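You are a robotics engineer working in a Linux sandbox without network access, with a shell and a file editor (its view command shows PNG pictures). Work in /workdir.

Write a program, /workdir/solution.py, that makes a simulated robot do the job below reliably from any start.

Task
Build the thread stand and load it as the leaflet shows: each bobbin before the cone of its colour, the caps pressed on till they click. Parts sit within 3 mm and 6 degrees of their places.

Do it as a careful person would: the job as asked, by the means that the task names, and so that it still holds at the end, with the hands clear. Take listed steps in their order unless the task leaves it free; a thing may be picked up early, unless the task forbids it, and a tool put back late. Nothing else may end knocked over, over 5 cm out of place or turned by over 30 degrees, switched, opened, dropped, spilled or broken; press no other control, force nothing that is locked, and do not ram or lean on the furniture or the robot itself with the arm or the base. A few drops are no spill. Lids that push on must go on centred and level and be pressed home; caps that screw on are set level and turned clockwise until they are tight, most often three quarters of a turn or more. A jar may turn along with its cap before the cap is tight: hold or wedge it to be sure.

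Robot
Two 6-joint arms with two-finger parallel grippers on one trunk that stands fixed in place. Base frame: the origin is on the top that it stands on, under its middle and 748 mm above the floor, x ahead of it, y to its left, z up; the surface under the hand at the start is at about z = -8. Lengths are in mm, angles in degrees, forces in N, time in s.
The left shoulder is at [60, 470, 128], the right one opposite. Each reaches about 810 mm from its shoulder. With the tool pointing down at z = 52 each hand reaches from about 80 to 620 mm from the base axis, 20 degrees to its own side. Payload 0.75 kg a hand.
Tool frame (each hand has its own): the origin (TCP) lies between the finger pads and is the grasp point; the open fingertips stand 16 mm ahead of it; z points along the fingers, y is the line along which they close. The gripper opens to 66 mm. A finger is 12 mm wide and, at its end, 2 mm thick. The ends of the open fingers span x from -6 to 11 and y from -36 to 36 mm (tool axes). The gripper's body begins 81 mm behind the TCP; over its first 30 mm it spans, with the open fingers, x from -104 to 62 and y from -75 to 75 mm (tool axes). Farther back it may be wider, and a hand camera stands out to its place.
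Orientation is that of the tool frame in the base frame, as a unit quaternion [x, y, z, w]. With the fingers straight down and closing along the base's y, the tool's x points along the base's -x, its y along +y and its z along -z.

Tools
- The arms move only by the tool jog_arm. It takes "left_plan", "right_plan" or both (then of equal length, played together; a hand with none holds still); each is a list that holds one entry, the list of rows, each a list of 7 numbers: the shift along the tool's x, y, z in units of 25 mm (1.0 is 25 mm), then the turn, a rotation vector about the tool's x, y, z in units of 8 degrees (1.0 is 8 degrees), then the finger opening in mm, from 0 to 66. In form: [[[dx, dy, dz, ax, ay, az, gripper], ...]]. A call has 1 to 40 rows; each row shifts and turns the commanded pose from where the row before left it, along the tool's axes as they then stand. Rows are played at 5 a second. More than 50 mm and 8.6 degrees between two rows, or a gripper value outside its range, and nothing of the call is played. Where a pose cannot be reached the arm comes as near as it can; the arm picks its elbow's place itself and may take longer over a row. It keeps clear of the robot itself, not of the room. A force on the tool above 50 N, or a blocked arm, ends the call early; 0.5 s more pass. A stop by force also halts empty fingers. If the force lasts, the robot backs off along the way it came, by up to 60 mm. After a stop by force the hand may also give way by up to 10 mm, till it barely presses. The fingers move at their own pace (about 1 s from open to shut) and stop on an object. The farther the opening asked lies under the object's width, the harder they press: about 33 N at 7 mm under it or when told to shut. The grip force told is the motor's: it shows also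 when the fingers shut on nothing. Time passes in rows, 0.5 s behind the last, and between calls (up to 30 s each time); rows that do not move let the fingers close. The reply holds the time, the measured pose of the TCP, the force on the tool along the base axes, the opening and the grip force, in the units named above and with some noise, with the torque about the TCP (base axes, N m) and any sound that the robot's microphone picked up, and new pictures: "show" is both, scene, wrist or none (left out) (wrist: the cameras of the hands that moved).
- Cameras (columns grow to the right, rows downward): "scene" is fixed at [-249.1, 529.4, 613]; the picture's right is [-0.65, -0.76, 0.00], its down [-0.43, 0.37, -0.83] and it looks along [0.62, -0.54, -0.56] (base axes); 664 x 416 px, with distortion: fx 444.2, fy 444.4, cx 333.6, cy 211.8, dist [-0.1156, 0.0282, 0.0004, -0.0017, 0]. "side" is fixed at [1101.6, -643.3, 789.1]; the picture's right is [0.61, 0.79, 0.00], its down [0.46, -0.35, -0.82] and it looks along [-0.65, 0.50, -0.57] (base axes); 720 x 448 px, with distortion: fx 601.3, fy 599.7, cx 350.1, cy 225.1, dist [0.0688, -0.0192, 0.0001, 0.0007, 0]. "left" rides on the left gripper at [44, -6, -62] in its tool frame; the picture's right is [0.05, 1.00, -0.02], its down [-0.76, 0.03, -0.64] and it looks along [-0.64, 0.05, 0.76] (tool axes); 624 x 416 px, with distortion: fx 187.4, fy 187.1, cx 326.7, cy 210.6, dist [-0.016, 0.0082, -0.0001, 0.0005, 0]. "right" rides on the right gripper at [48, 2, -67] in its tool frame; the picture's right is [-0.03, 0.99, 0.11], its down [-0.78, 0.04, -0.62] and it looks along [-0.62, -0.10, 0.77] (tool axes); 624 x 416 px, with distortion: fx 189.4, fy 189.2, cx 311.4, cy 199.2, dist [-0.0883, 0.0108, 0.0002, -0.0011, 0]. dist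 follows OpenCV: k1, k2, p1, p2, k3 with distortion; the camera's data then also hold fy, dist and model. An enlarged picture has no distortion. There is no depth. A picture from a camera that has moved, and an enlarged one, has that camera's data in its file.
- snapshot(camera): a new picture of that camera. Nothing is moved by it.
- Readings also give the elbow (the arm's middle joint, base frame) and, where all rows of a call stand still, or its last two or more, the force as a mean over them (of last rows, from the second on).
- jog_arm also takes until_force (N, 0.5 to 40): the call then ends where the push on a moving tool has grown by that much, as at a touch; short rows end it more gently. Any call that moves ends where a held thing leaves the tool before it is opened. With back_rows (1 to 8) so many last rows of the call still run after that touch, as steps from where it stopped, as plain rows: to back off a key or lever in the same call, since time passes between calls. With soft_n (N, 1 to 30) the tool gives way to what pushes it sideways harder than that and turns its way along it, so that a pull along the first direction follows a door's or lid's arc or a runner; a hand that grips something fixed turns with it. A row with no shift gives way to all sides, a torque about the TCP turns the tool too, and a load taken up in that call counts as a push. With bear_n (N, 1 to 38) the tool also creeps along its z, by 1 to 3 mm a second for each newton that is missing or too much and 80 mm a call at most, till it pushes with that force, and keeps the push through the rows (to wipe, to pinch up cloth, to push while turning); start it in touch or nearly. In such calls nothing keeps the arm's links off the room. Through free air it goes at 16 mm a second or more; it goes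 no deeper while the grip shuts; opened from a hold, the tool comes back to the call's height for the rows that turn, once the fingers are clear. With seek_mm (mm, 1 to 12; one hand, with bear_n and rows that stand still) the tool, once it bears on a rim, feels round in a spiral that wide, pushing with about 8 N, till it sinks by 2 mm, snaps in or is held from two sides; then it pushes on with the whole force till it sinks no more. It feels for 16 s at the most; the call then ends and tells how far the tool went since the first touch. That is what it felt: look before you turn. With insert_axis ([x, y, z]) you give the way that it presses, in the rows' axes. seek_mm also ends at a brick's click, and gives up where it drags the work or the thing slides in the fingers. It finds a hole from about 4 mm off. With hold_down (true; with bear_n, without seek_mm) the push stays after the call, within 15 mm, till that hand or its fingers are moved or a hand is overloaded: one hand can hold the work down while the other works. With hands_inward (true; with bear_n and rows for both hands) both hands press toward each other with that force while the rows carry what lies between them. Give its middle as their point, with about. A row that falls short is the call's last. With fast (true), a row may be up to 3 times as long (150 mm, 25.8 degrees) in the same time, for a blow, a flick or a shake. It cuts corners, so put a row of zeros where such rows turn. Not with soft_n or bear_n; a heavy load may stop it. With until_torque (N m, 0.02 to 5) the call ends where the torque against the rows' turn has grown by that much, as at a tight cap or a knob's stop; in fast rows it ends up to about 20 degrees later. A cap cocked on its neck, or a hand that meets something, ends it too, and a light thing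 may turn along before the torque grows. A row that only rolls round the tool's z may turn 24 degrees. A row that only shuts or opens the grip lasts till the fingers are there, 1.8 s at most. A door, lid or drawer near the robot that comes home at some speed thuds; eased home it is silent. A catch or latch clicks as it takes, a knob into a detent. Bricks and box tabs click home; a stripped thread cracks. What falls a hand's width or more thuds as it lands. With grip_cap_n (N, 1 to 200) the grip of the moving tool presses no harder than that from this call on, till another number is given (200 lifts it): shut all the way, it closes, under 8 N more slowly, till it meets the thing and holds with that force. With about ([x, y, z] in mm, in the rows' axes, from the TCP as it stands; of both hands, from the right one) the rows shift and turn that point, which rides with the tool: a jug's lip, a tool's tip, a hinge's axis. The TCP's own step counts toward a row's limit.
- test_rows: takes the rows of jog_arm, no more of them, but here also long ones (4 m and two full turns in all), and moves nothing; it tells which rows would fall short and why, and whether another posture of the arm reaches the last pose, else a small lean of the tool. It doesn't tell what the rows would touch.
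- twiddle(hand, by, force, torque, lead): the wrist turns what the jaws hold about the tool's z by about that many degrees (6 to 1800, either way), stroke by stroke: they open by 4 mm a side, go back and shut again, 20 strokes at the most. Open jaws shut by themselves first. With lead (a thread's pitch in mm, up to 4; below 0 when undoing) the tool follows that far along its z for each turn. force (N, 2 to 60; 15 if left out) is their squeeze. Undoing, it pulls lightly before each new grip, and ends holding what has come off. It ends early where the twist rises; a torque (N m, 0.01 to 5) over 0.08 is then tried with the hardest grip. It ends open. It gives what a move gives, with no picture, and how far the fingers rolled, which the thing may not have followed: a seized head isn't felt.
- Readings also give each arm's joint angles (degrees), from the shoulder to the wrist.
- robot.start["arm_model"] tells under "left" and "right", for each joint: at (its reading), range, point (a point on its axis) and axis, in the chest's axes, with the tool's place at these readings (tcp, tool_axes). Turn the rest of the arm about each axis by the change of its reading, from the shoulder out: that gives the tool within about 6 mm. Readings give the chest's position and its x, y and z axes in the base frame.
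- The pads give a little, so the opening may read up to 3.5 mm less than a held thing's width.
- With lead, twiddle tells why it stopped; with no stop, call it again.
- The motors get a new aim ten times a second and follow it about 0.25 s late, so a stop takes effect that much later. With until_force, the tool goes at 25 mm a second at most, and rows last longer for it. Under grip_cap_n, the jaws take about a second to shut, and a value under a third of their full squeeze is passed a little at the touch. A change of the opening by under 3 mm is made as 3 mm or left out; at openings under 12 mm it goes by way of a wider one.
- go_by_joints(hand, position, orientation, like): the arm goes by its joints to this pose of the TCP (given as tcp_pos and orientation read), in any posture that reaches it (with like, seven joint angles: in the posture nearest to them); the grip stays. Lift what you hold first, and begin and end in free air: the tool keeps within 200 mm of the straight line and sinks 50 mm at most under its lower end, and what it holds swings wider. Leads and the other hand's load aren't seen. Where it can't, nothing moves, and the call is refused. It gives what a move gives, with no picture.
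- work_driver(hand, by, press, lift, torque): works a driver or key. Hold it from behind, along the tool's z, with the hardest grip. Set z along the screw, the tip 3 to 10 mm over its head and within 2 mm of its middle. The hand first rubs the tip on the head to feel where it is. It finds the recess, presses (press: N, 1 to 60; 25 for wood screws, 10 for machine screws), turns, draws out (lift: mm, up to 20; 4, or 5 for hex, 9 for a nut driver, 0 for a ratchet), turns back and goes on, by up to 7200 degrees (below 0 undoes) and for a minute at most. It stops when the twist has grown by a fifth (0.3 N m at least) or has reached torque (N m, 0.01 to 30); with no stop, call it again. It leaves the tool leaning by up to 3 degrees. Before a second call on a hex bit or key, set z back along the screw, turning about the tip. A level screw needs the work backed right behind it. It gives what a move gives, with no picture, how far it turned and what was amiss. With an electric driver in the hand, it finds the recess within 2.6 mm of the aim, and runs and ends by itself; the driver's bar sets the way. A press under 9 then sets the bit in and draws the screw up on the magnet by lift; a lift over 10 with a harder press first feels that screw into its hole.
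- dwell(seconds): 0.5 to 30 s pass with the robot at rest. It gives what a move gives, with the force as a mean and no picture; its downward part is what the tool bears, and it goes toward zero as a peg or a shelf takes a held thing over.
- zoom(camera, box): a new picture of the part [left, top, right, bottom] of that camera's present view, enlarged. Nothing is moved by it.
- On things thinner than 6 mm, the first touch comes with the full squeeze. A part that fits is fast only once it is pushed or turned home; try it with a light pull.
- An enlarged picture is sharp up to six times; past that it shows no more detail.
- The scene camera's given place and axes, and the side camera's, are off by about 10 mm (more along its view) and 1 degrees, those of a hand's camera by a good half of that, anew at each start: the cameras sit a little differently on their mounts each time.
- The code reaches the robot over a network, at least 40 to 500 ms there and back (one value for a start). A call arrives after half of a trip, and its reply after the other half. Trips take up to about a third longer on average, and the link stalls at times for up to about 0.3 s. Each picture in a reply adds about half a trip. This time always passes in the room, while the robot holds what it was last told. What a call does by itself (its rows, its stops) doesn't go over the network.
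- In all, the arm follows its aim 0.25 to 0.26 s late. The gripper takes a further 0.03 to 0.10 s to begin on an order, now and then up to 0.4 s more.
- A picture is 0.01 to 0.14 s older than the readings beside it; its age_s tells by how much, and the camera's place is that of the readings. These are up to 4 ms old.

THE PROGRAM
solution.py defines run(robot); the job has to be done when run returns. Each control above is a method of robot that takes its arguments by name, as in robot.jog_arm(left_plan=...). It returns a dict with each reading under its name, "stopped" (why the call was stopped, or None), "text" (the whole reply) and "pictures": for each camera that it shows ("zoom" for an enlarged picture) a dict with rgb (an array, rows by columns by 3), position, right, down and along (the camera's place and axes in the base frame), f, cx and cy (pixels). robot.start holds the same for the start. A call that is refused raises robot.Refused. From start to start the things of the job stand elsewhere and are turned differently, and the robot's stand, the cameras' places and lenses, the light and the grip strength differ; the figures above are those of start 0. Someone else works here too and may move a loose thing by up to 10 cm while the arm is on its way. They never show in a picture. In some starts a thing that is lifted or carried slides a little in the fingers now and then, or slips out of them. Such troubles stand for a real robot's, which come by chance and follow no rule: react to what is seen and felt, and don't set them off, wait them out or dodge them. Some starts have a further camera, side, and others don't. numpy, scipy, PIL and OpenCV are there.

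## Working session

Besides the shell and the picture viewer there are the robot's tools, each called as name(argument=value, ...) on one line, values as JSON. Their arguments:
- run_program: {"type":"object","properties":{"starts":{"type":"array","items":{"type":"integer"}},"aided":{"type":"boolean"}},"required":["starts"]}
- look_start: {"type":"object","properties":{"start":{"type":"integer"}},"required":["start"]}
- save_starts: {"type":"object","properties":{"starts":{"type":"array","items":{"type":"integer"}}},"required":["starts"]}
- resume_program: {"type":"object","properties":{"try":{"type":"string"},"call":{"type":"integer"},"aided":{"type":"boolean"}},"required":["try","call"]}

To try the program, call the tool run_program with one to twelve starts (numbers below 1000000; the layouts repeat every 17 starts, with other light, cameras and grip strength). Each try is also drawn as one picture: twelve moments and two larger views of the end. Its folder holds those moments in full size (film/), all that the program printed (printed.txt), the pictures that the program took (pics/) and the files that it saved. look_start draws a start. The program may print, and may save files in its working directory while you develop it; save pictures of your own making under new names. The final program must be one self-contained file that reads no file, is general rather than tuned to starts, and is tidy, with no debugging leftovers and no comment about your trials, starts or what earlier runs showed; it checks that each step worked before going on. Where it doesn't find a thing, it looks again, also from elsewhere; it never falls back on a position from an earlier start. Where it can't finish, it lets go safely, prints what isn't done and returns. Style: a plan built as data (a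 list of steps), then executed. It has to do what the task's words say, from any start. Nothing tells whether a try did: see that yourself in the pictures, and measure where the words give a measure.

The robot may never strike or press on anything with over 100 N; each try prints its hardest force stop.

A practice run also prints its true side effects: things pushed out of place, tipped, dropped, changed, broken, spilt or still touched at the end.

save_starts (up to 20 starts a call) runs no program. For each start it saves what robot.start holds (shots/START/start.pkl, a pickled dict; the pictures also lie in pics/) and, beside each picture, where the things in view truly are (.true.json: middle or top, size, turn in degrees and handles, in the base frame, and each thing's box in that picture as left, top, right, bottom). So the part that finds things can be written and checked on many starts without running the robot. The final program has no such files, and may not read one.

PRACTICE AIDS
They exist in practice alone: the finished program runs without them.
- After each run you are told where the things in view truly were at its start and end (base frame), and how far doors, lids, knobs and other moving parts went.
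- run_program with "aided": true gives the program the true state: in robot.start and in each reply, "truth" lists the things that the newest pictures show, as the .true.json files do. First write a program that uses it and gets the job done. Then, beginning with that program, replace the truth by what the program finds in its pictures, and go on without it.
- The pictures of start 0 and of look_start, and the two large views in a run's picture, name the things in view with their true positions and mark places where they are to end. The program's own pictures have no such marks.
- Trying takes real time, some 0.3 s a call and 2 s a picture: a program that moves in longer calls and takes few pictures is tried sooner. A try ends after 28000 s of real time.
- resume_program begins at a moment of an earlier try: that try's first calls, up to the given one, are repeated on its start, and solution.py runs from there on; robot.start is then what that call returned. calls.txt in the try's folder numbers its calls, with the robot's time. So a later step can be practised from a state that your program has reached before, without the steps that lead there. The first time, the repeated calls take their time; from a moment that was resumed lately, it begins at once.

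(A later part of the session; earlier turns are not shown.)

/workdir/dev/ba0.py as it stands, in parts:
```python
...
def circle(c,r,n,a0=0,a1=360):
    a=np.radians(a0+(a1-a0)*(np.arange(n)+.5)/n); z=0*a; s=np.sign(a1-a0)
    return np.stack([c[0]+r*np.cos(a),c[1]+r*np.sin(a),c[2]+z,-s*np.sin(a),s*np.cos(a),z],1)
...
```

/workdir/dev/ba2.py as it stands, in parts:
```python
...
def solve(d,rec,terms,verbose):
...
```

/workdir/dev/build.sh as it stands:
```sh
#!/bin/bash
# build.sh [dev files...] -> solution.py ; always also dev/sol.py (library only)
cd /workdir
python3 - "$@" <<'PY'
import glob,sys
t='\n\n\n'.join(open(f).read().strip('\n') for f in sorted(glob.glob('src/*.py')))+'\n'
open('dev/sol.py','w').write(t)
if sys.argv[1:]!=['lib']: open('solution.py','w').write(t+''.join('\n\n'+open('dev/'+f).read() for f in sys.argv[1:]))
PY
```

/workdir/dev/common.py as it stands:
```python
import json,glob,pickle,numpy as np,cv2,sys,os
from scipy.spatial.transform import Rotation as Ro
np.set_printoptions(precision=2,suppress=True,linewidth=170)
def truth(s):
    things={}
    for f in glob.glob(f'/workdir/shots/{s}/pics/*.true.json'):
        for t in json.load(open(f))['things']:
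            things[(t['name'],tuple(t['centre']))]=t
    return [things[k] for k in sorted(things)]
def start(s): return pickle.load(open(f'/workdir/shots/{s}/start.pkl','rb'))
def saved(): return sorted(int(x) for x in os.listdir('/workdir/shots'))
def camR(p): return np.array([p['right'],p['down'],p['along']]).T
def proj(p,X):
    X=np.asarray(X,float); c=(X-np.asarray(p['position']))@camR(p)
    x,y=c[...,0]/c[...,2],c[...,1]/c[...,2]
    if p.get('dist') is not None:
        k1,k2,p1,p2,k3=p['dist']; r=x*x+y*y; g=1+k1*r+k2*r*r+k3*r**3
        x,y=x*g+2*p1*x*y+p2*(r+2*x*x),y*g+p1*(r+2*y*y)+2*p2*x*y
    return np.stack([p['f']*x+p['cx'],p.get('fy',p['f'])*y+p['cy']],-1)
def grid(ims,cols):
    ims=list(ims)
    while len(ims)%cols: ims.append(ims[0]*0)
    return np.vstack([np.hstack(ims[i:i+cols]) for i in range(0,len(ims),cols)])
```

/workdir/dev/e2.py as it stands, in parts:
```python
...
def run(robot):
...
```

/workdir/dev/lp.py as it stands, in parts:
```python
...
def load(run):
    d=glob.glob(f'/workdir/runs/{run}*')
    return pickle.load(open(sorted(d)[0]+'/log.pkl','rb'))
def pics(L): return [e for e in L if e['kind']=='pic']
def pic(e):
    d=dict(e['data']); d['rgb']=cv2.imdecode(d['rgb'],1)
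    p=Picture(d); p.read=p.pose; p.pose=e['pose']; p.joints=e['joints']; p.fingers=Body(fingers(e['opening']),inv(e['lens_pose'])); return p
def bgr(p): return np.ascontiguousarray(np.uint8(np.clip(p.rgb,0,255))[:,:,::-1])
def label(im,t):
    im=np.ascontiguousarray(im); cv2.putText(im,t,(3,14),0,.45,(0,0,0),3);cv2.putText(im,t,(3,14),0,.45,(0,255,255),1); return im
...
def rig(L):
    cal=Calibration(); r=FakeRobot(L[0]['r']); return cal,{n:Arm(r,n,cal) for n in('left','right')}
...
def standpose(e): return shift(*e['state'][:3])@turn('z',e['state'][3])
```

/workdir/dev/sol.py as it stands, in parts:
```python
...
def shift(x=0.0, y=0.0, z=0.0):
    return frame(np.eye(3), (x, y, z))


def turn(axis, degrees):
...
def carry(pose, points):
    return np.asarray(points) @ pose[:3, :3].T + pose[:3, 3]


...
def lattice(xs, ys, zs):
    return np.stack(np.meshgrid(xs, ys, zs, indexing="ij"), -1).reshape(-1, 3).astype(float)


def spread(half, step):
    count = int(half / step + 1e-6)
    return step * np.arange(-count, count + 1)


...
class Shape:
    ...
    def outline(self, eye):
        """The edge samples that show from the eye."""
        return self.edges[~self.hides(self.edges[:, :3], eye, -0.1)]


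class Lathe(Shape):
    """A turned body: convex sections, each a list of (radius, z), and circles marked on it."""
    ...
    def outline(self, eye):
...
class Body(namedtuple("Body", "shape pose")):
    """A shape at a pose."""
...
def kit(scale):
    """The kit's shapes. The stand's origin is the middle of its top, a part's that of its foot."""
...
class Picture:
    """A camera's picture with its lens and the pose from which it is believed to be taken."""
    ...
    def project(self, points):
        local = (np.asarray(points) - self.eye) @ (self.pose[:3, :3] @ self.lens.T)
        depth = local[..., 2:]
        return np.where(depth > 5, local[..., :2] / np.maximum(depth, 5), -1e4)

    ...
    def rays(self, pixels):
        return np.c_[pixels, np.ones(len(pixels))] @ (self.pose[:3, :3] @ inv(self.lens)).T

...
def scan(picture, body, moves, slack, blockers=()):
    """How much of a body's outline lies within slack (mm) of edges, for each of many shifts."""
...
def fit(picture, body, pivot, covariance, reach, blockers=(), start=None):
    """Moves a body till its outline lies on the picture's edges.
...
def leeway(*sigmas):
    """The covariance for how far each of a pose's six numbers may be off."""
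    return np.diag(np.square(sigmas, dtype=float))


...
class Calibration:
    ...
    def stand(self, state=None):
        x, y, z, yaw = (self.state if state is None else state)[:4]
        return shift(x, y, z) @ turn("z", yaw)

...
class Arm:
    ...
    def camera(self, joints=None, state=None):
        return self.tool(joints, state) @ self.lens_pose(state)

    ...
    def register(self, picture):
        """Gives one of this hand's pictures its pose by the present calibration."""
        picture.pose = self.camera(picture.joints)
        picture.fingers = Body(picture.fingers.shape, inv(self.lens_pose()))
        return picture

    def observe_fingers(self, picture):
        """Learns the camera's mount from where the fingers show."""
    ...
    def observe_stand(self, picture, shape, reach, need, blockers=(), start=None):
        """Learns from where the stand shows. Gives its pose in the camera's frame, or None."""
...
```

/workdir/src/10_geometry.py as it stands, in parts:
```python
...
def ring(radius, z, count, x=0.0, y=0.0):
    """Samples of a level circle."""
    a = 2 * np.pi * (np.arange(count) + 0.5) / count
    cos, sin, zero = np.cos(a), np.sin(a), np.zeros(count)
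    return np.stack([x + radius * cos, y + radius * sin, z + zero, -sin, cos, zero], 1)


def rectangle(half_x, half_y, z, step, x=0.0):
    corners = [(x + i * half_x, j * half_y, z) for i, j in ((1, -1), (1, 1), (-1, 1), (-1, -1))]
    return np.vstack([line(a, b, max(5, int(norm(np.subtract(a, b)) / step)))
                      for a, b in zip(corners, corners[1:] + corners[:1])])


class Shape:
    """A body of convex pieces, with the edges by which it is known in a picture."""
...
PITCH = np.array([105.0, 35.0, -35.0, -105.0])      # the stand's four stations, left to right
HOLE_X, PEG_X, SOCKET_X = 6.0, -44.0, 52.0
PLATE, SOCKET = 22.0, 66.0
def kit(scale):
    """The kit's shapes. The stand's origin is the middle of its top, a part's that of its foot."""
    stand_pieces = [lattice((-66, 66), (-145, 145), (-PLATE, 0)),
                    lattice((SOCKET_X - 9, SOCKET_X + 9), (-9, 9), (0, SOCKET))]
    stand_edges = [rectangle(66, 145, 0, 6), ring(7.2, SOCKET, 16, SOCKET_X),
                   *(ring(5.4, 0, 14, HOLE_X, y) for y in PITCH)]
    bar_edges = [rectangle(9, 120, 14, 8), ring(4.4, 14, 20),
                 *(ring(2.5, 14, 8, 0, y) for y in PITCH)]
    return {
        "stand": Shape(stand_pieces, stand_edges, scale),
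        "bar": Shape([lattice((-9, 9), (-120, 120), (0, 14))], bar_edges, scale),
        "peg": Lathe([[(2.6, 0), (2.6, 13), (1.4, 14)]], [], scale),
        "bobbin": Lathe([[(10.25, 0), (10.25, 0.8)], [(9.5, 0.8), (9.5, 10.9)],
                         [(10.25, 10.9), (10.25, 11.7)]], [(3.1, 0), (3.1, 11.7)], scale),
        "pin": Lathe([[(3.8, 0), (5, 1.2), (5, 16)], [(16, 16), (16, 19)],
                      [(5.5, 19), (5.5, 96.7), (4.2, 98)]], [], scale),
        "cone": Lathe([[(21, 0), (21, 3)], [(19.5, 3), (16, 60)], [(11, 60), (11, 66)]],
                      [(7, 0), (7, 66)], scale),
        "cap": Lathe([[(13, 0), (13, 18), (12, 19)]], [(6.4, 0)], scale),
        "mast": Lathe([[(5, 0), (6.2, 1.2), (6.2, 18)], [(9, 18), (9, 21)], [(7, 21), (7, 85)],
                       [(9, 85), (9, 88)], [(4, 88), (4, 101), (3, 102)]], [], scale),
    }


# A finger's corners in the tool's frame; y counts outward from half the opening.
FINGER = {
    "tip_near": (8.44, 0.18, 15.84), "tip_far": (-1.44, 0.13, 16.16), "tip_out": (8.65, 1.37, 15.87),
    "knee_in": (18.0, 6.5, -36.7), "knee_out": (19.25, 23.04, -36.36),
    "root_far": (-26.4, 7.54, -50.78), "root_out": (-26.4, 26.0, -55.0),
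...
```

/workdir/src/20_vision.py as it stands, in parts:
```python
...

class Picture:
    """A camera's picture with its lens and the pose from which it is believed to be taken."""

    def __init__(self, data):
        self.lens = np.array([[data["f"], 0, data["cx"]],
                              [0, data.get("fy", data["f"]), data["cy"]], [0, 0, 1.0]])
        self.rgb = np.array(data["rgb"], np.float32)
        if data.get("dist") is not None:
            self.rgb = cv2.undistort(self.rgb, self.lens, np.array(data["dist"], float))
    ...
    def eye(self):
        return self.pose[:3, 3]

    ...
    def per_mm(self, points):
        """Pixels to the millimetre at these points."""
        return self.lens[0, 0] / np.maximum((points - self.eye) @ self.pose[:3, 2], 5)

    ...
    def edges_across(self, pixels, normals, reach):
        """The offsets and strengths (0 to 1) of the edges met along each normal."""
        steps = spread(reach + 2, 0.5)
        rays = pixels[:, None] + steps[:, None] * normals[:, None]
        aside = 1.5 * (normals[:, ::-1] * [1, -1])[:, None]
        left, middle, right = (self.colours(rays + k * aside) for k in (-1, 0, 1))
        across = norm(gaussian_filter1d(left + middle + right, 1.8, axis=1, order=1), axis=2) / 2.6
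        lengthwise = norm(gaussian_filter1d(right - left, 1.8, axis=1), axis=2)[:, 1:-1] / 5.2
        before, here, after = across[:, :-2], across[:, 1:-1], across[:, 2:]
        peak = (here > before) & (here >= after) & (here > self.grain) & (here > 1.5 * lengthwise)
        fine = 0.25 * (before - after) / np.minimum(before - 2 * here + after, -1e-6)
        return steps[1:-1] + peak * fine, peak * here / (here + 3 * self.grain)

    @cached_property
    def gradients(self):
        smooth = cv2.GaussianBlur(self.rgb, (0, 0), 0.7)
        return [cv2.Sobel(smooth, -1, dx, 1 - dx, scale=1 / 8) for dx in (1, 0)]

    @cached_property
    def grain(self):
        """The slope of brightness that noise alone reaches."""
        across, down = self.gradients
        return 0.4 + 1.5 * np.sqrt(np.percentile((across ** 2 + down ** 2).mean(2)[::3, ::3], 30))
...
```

```bash
cd /workdir; cd dev && python3 - <<'E'
from lp import *
L=load('012_start114'); P=[e for e in pics(L) if 'at' in e]
ims=[label(cv2.resize(bgr(pic(e))[::-1,::-1],(390,260),interpolation=cv2.INTER_AREA),f"{e['no']} {e['tag']}") for e in P]
cv2.imwrite('../view/a.png',grid(ims,5))
E
```

```text
(no output)
```

View /workdir/view/a.png

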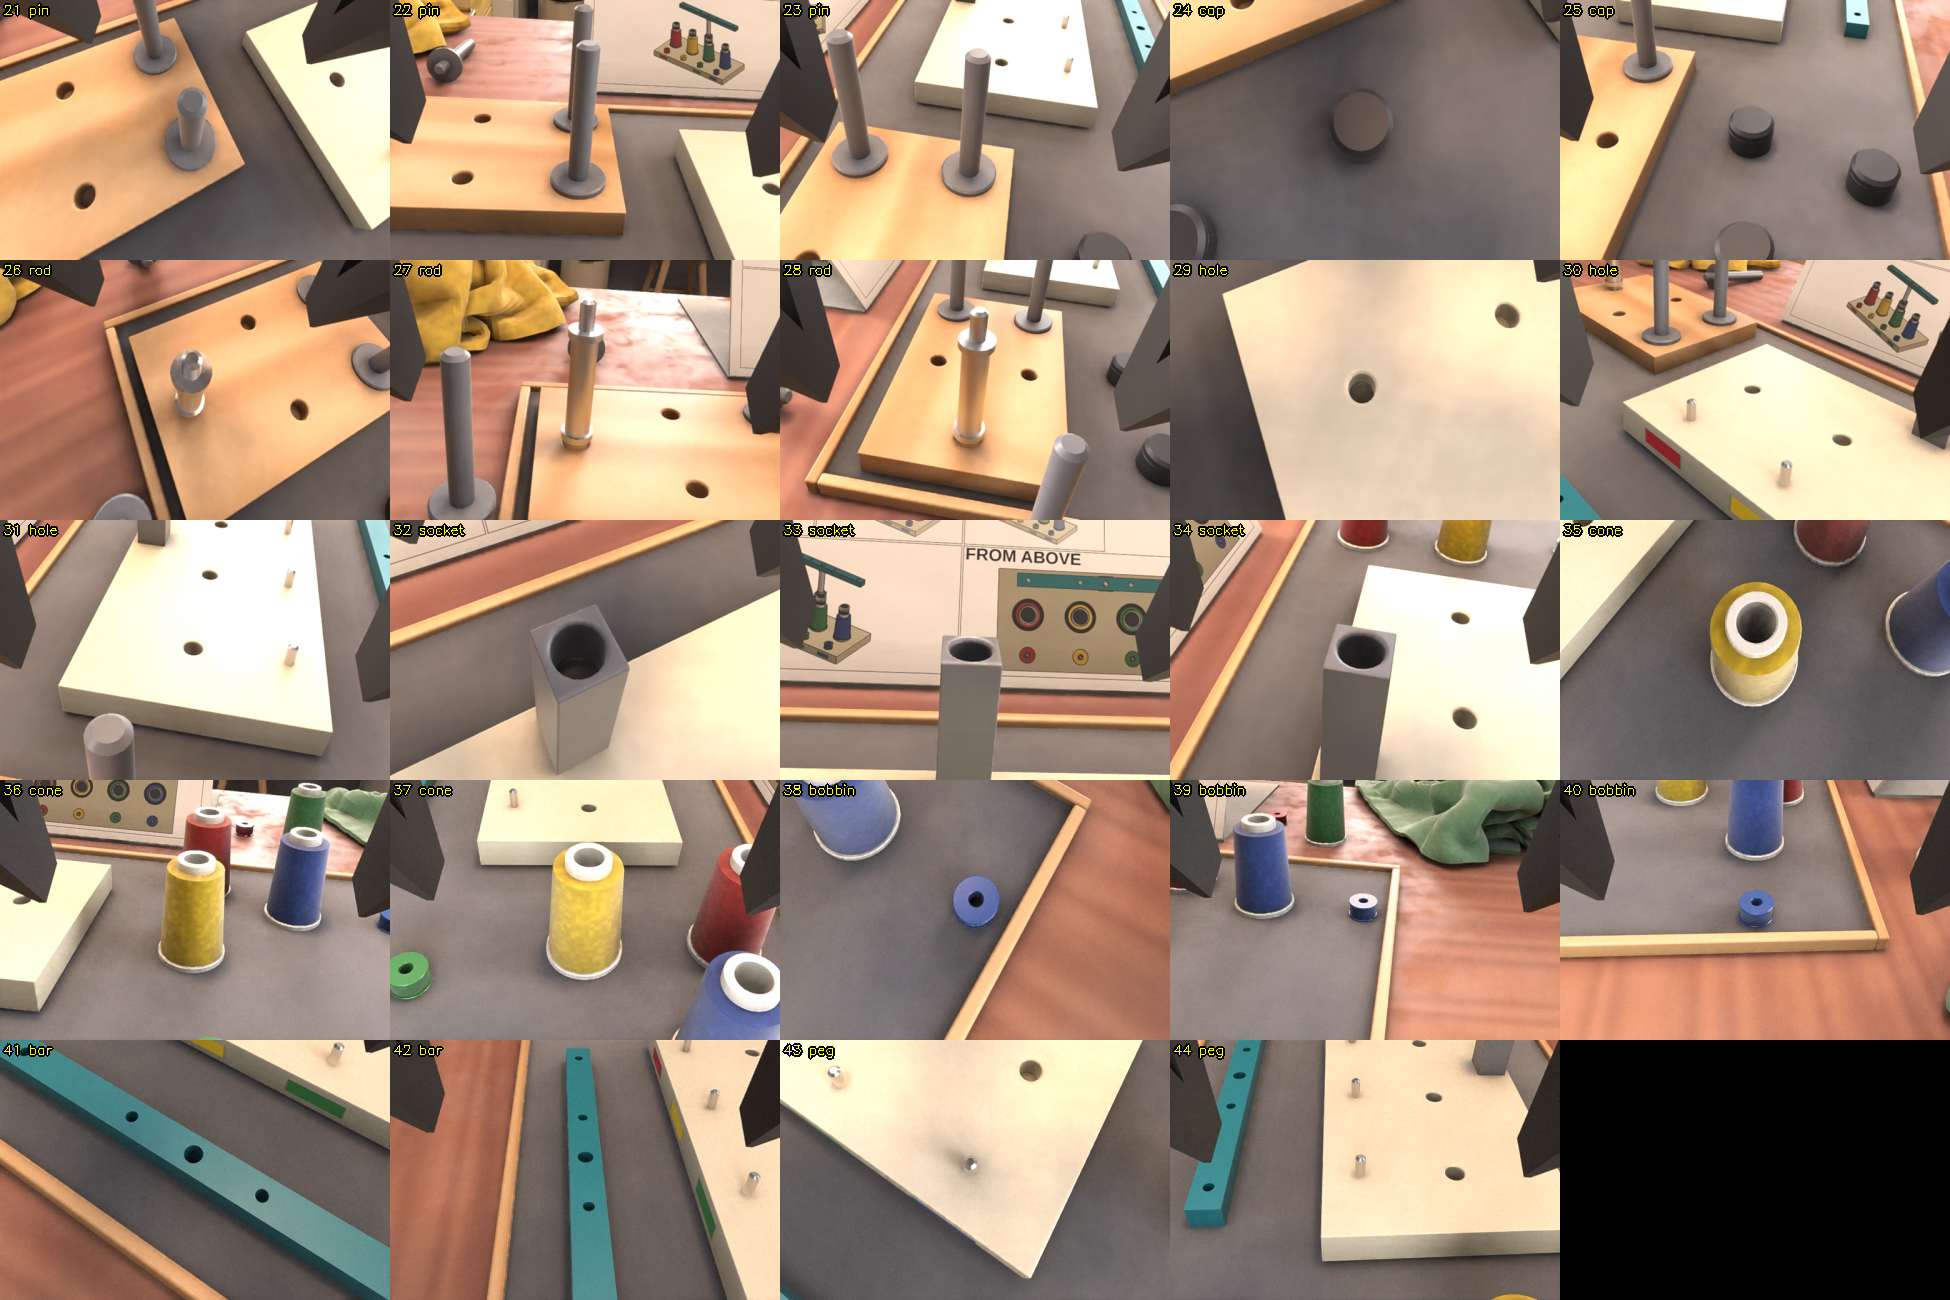

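```bash
cd /workdir/dev && cat > dims.py <<'E'
from lp import *
def crop(p,bodies,size=480,pad=1.15,cols=((0,0,255),(0,255,0),(255,0,255),(255,255,0))):
    px=p.project(bodies[0].corners); c=(px.min(0)+px.max(0))/2; h=np.ptp(px,axis=0).max()/2*pad; k=size/2/h
    M=np.array([[k,0,size/2-k*c[0]],[0,k,size/2-k*c[1]]]); im=cv2.warpAffine(bgr(p),M,(size,size),flags=cv2.INTER_CUBIC)
    for b,col in zip(bodies,cols*5):
        for u,v in p.outline(b)[1]@M[:,:2].T+M[:,2]: cv2.circle(im,(int(u*16),int(v*16)),16,col,-1,cv2.LINE_AA,4)
    return np.ascontiguousarray(im[::-1,::-1])
if __name__=='__main__':
    L=load('012_start114'); P=pics(L); ims=[]
    for no in (23,25,27,28,35,36,37,38,40,41,44,22):
        e=P[no]; p=pic(e); K=kit(e['scale']); n={'rod':'mast'}.get(e['tag'],e['tag']); sh=K[n]
        pose=shift(*(e['at']-sh.middle))@turn('z',e['state'][3]); mv=lattice(spread(12,.5),spread(12,.5),[0])
        pose=shift(*mv[scan(p,Body(sh,pose),mv,1).argmax()])@pose
        m=fit(p,Body(sh,pose),pose,leeway(5,5,1,.1,.1,1),2); ims.append(label(crop(p,[Body(sh,m.pose)],pad=.45 if n=='bar' else 1.15),f'{no} {m.support:.2f}'))
    cv2.imwrite('../view/a.png',grid(ims,4))
E
python3 dims.py
```

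```text
(no output)
```

View /workdir/view/a.png

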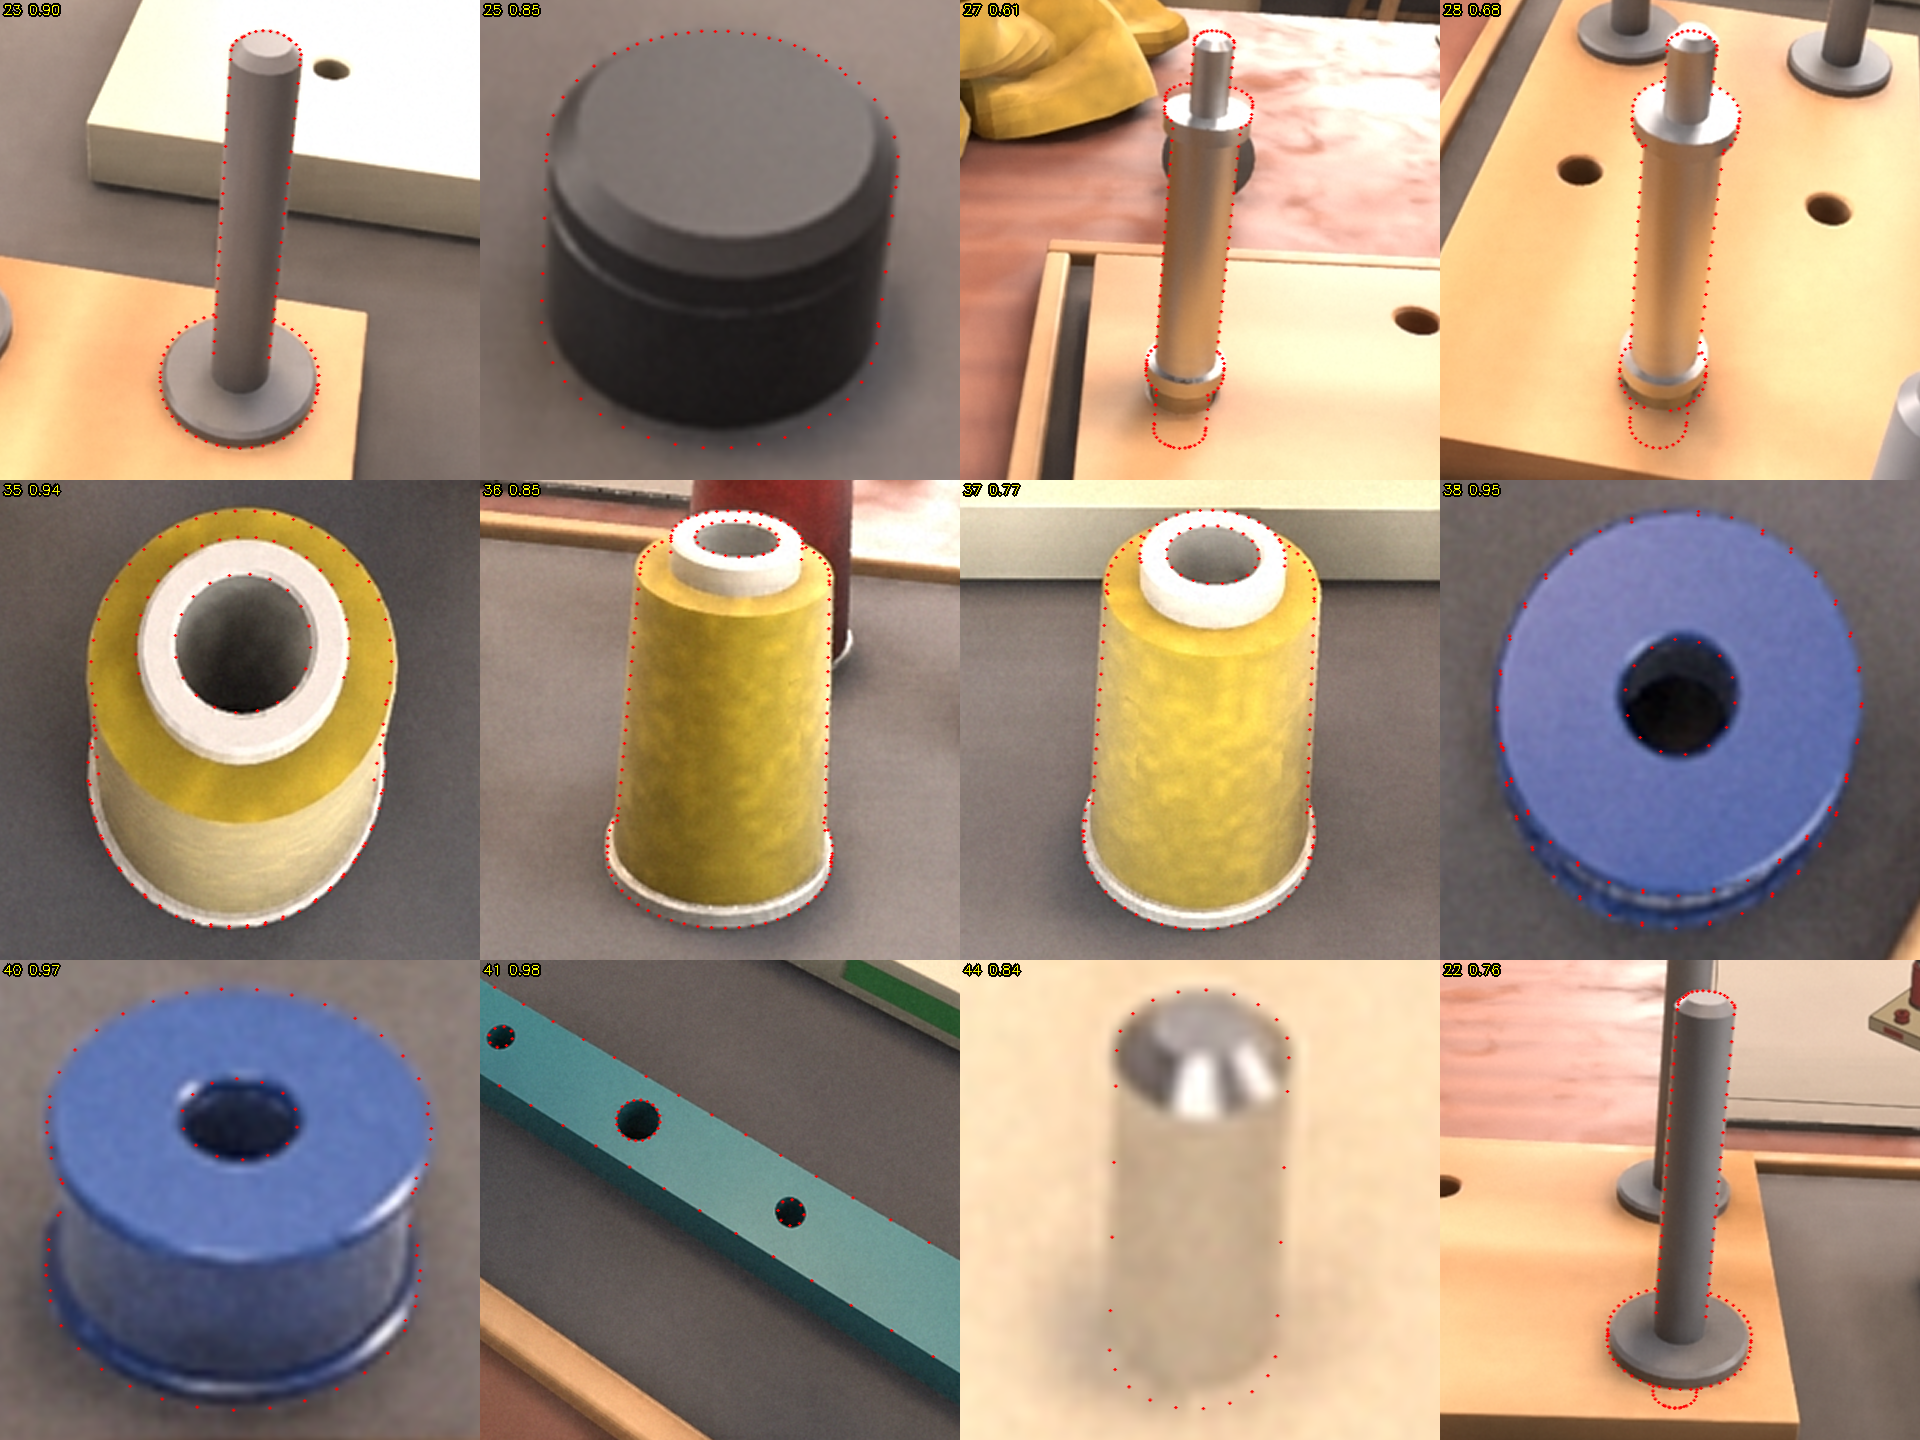

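```bash
cd /workdir && python3 - <<'E'
f='src/20_vision.py'; t=open(f).read()
old=t[t.index("        across = norm(gaussian_filter1d(left"):t.index("    @cached_property\n    def gradients")]
new='''        level, slope = (gaussian_filter1d(left + middle + right, 1.8, axis=1, order=k) for k in (0, 1))
        across = norm(slope, axis=2) / 2.6
        lengthwise = norm(gaussian_filter1d(right - left, 1.8, axis=1), axis=2)[:, 1:-1] / 5.2
        before, here, after = across[:, :-2], across[:, 1:-1], across[:, 2:]
        peak = (here > before) & (here >= after) & (here > self.grain) & (here > 1.5 * lengthwise)
        fine = 0.25 * (before - after) / np.minimum(before - 2 * here + after, -1e-6)
        fine += BLOOM * (slope.sum(2) / (level.sum(2) + 20))[:, 1:-1]
        return steps[1:-1] + peak * fine, peak * here / (here + 3 * self.grain)

'''
t=t.replace(old,new).replace("class Picture:","BLOOM = 1.2     # how far blur moves an edge toward its dark side, by its contrast\n\n\nclass Picture:")
open(f,'w').write(t)
E
dev/build.sh lib; cd dev; cat >> lp.py <<'E'
RUNS=[f'011_start{s}' for s in range(102,111)]+[f'012_start{s}' for s in range(111,119)]
def recal(L):
    P=[e for e in pics(L) if e['tag']=='cal']; cal,A=rig(L); cal.state=pics(L)[-1]['state'].copy(); stand=kit(1)['stand']
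    for e in P:
        a=A[e['hand']]; p=a.register(pic(e)); a.observe_fingers(p)
        r=inv(a.camera(p.joints,pics(L)[-1]['state']))@standpose(pics(L)[-1]); r[:3,3]/=pics(L)[-1]['state'][4]
        a.observe_stand(p,stand,2,.7,start=r)
    return cal,A
E
cat > t1.py <<'E'
from lp import *
from multiprocessing import Pool
def f(run):
    L=load(run); b=[t for t in truth(int(run[-3:])%17) if 'base' in t['name']][0]; o=[]
    for B in (0,1.2,2.4):
        sol.BLOOM=B; cal,A=recal(L); o.append(cal.state[4]*290-b['size'][0])
    return o
cv2.setNumThreads(1)
r=np.array(Pool(2).map(f,RUNS)); print(r.T); print(r.mean(0),r.std(0))
E
time OMP_NUM_THREADS=1 python3 t1.py
```

```text
[[ 1.34  1.33  1.7   1.67  1.27  1.31  1.99  1.1   0.93  1.62  1.69  2.01  2.64  1.44  0.82  2.88  1.67]
 [ 0.15  0.34  0.45  0.38  0.1  -0.09  0.68 -0.2  -0.46  0.02  0.56  0.8   1.53  0.15 -0.24  1.91  0.42]
 [-1.23 -0.65 -0.85 -1.   -1.14 -1.68 -0.55 -1.68 -2.13 -1.51 -0.53 -0.44  0.46 -1.24 -1.51  0.98 -0.81]]
[ 1.61  0.38 -0.91] [0.53 0.59 0.76]
real	0m31.071s
user	0m52.691s
sys	0m4.935s
```

```bash
cd /workdir && sed -i 's/^BLOOM = 1.2 /BLOOM = 1.4 /' src/20_vision.py && dev/build.sh lib && cd dev && cat > dims2.py <<'E'
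from dims import *
from multiprocessing import Pool
cv2.setNumThreads(1)
M={
'pin':(dict(rf=15.8,z0=16,z1=19,r=5.3,c=1.3),lambda rf,z0,z1,r,c:([[(rf-.4,z0),(rf,z0+.4),(rf,z1-.6),(rf-.6,z1)],[(r,z1),(r,98-c),(r-c,98)]],[])),
'cap':(dict(r=13,h=18,c=2),lambda r,h,c:([[(r-.5,0),(r,.5),(r,h-c),(r-c,h)]],[(r-c,h)])),
'rod':(dict(rc=9,a=18,b=22,r=6.5,c=84.5,d=88,rp=3.9),lambda rc,a,b,r,c,d,rp:([[(rc,a),(rc,b-.7),(rc-.7,b)],[(r,b),(r,c)],[(rc,c),(rc,d)],[(rp,d),(rp,100.8),(rp-1.2,102)]],[])),
'cone':(dict(rf=21,hf=2.5,r0=19.8,r1=16.5,h=60,rc=11,ri=7),lambda rf,hf,r0,r1,h,rc,ri:([[(rf,0),(rf,hf)],[(r0,hf),(r1,h)],[(rc,h),(rc,65.3),(rc-.7,66)]],[(ri,66)])),
'bobbin':(dict(r=10.25,t=.8,ri=9.5,h=11.7,rh=3.1),lambda r,t,ri,h,rh:([[(r,0),(r,t)],[(ri,t),(ri,h-t)],[(r,h-t),(r,h)]],[(rh,h)])),
'peg':(dict(r=2.7,h=13.5,c=1.2),lambda r,h,c:([[(r,0),(r,h-c),(r-c,h)]],[(r,h-c)])),
}
def one(run):
    L=load(run); cal,A=recal(L); k=cal.state[4]; S=cal.stand(); out={}
    for n,(par,fn) in M.items():
        E=[e for e in pics(L) if e['tag']==n]
        if len(E)<2: continue
        P=[A[e['hand']].register(pic(e)) for e in E]; v=np.array(list(par.values()),float); v0=v.copy(); mk=lambda v:Lathe(*fn(*v),k); sh=mk(v)
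        pos=[]
        for p in P:
            pose=shift(*(E[0]['at']-sh.middle)); mv=lattice(spread(14,.5),spread(14,.5),[0])
            pose=shift(*mv[scan(p,Body(sh,pose),mv,1).argmax()])@pose
            pos.append(fit(p,Body(sh,pose),pose,leeway(5,5,1,.01,.01,.01),2).pose[:3,3]+sh.middle)
        c=tri([(p,p.project(x)) for p,x in zip(P,pos)])-sh.middle; d=np.zeros((len(P),3)); N=len(v)
        for w in (1.2,1,.7,.5,.4,.4):
            sh=mk(v); alt=[mk(v+.05*e) for e in np.eye(N)]; H=np.diag(np.r_[[1/4]*N,[1e-3]*3,[1/.4**2]*3*len(P)]); g=-H@np.r_[v-v0,0,0,0,d.ravel()]
            for i,p in enumerate(P):
                pose=shift(*(c+d[i])); X,px,nr=p.outline(Body(sh,pose)); win=np.hypot(w*p.per_mm(X),1); off,st=p.edges_across(px,nr,2*win.max())
                vo=st*np.exp(-.5*(off/win[:,None]/.6)**2); b=vo.argmax(1); r=np.arange(len(b)); W=vo[r,b]/.5**2*.3; o=off[r,b]
                J=np.zeros((len(b),len(g)))
                for j,s2 in enumerate(alt):
                    X2,px2,_=p.outline(Body(s2,pose)); D=norm(X[:,None]-X2,axis=2); m=D.argmin(1); J[:,j]=((px2[m]-px)*nr).sum(1)/.05; W=W*(abs(J[:,j])<2*p.per_mm(X))
                for j in range(3): J[:,N+j]=J[:,N+3+3*i+j]=((p.project(X+.1*np.eye(3)[j])-px)*nr).sum(1)*10
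                H+=J.T*W@J; g+=J.T*W@o
            x=np.linalg.solve(H,g); v+=x[:N]; c+=x[N:N+3]; d+=x[N+3:].reshape(-1,3)
        out[n]=np.r_[v,carry(inv(S),c)/k]
    return out
R=Pool(2).map(one,RUNS[9:])
for n in M:
    a=np.array([r[n] for r in R if n in r]); print(n,list(M[n][0])); print('  ',np.median(a,0)); print('  ',a.std(0))
print([ (t['name'],(np.array(t['size'])).tolist()) for t in truth(4)])
E
time OMP_NUM_THREADS=1 python3 dims2.py
```

```text
pin ['rf', 'z0', 'z1', 'r', 'c']
   [ 16.04  16.    19.94   5.87   0.05  13.96 214.72 -22.03]
   [ 0.14  0.38  0.52  0.41  0.88 34.21 29.13 11.35]
cap ['r', 'h', 'c']
   [ 12.96  19.16   1.99 -57.45 380.76 -24.69]
   [ 0.07  0.3   0.05 38.09 58.43  2.56]
rod ['rc', 'a', 'b', 'r', 'c', 'd', 'rp']
   [  8.95  19.42  24.77   6.94  85.62  86.61   3.96  46.91 341.47 -21.18]
   [0.11 1.49 1.12 0.06 1.5  1.01 0.08 0.61 0.67 2.28]
cone ['rf', 'hf', 'r0', 'r1', 'h', 'rc', 'ri']
   [  21.03    2.9    19.96   16.76   59.81   11.18    7.15   -0.75 -213.69  -21.34]
   [ 0.08  0.53  0.05  0.09  0.47  0.05  0.03 40.88 43.32  0.42]
bobbin ['r', 't', 'ri', 'h', 'rh']
   [  10.18   -0.08    9.53   11.84    3.35  -47.51 -290.96  -20.85]
   [ 0.08  0.19  0.12  0.61  0.1  61.97 57.04  2.03]
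peg ['r', 'h', 'c']
   [   2.71   13.04    1.13  -46.31 -104.08    0.9 ]
   [0.06 0.43 0.23 0.36 0.64 0.44]
[('blue bobbin', [20.0, 20.0, 12.0]), ('blue thread cone', [41.0, 39.0, 65.0]), ('green bobbin', [20.0, 20.0, 12.0]), ('green thread cone', [41.0, 39.0, 65.0]), ('mast rod', [18.0, 18.0, 100.0]), ('red bobbin', [20.0, 20.0, 12.0]), ('red thread cone', [41.0, 39.0, 65.0]), ('spool cap', [26.0, 26.0, 19.0]), ('spool pin', [31.0, 31.0, 96.0]), ('spool pin', [31.0, 31.0, 96.0]), ('spool pin', [31.0, 31.0, 96.0]), ('spool pin', [31.0, 31.0, 96.0]), ('thread guide bar', [236.0, 18.0, 14.0]), ('thread stand base', [285.0, 130.0, 87.0]), ('yellow bobbin', [20.0, 20.0, 12.0]), ('yellow thread cone', [41.0, 39.0, 65.0])]
real	0m11.508s
user	0m21.932s
sys	0m0.485s
```

```bash
cd /workdir && python3 - <<'E'
f='src/10_geometry.py'; t=open(f).read()
old=t[t.index('        "peg": Lathe'):t.index("    }\n\n\n# A finger")]
new='''        "peg": Lathe([[(2.75, 0), (2.75, 12.8), (1.55, 14)]], [(2.75, 12.8)], scale),
        "bobbin": Lathe([[(10.25, 0), (10.25, 0.8)], [(9.5, 0.8), (9.5, 10.9)],
                         [(10.25, 10.9), (10.25, 11.7)]], [(3.3, 0), (3.3, 11.7)], scale),
        "pin": Lathe([[(3.8, 0), (5, 1.2), (5, 16)], [(16, 16.2), (16, 19.4), (15.4, 20)],
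                      [(6, 20), (6, 96.5), (4.5, 98)]], [], scale),
        "cone": Lathe([[(21, 0), (21, 2.8)], [(20, 2.8), (16.8, 60)],
                       [(11.2, 60), (11.2, 65.3), (10.5, 66)]],
                      [(7.2, 0), (7.2, 66), (11.25, 60.05)], scale),
        "cap": Lathe([[(12.5, 0), (13, 0.5), (13, 17), (11, 19)]], [(6.4, 0), (11, 19)], scale),
        "mast": Lathe([[(5.8, 0), (7, 1.2), (7, 20)], [(9, 20), (9, 23.3), (8.3, 24)],
                       [(7, 24), (7, 84)], [(9, 84), (9, 88)],
                       [(4, 88), (4, 100.8), (2.8, 102)]], [], scale),
'''
t=t.replace(old,new).replace("6.0, -44.0, 52.0","6.0, -46.0, 52.0")
open(f,'w').write(t)
E
dev/build.sh lib; cd dev; python3 - <<'E'
from dims import *
L=pickle.load(open('../runs/007_start0/log.pkl','rb')); K=kit(.966); ims=[]
for i,n,uv in ((28,'mast',(295,363)),(50,'pin',(281,352)),(72,'cap',(280,197))):
    p=Picture(L[i]['pic']); d=p.rays(np.array([[623-uv[0],413-uv[1]]]))[0]; sh=K[n]
    pose=shift(*(p.eye+d*158)); best=None
    for a in (-3,0,3):
        q=pose@turn('y',a); m=fit(p,Body(sh,q),q,leeway(5,15,5,4,4,.1),4); m=fit(p,Body(sh,m.pose),m.pose,leeway(5,15,5,4,4,.1),1)
        if best is None or m.support>best.support: best=m
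    ims.append(label(crop(p,[Body(sh,best.pose)],640,1.08),f'{best.support:.2f}'))
L=load('012_start114'); P=pics(L)
for no in (23,27,32):
    e=P[no]; p=pic(e); K=kit(e['scale']*.993); n={'rod':'mast'}.get(e['tag'],e['tag'])
    sh=K[n] if n!='socket' else Shape([lattice((-9.3,9.3),(-9.3,9.3),(-5,0))],[rectangle(9.3,9.3,0,1),ring(7.2,0,40)],e['scale'])
    pose=shift(*(e['at']-sh.middle*(n!='socket')))@turn('z',e['state'][3]); mv=lattice(spread(12,.5),spread(12,.5),[0])
    pose=shift(*mv[scan(p,Body(sh,pose),mv,1).argmax()])@pose
    m=fit(p,Body(sh,pose),pose,leeway(5,5,1,1,1,1),2); ims.append(label(crop(p,[Body(sh,m.pose)],640,1.08),f'{no} {m.support:.2f}'))
cv2.imwrite('../view/a.png',grid(ims,3))
E
```

```text
(no output)
```

View /workdir/view/a.png

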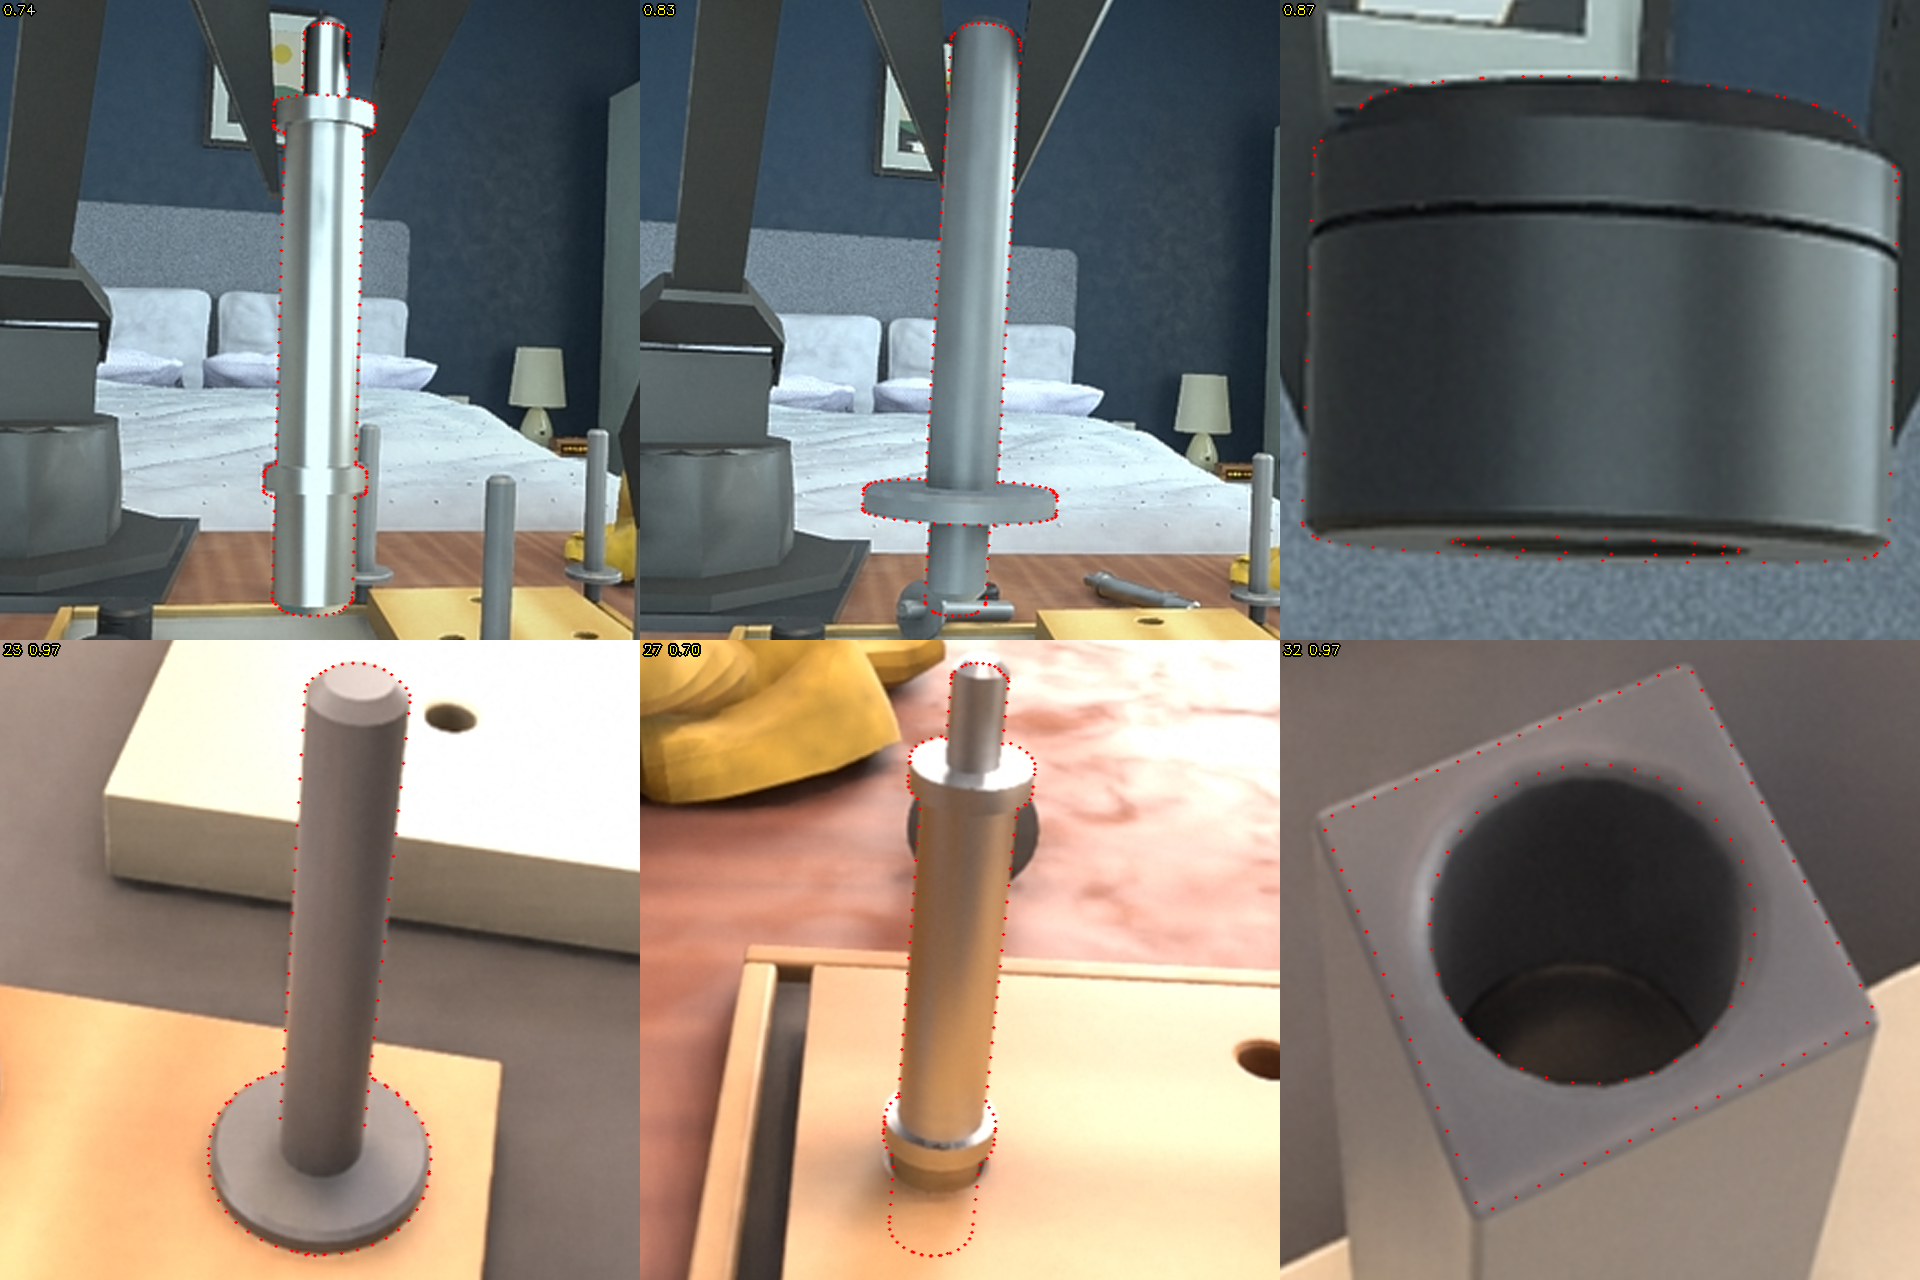

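```bash
cd /workdir && python3 - <<'E'
f='src/10_geometry.py'; t=open(f).read()
t=t.replace('''[[(3.8, 0), (5, 1.2), (5, 16)], [(16, 16.2), (16, 19.4), (15.4, 20)],
                      [(6, 20), (6, 96.5), (4.5, 98)]]''','''[[(3.8, 0), (5, 1.2), (5, 14)], [(16, 14.2), (16, 17.4), (15.4, 18)],
                      [(6, 18), (6, 96.2), (4.2, 98)]]''').replace("lattice((SOCKET_X - 9, SOCKET_X + 9), (-9, 9), (0, SOCKET))","lattice((SOCKET_X - 9.8, SOCKET_X + 9.8), (-9.8, 9.8), (0, SOCKET))").replace("ring(7.2, SOCKET","ring(7.0, SOCKET")
open(f,'w').write(t)
E
dev/build.sh lib; cd dev; python3 - <<'E'
from lp import *
ims=[]
for r in RUNS:
    P=[e for e in pics(load(r)) if e['tag']=='survey']
    ims.append(label(cv2.resize(bgr(pic(P[1]))[::-1,::-1],(480,320),interpolation=cv2.INTER_AREA),r))
ims+=[label(cv2.resize(bgr(pic(P[k]))[::-1,::-1],(480,320),interpolation=cv2.INTER_AREA),str(k)) for k in (0,2,3)]
cv2.imwrite('../view/a.png',grid(ims,4))
E
```

```text
(no output)
```

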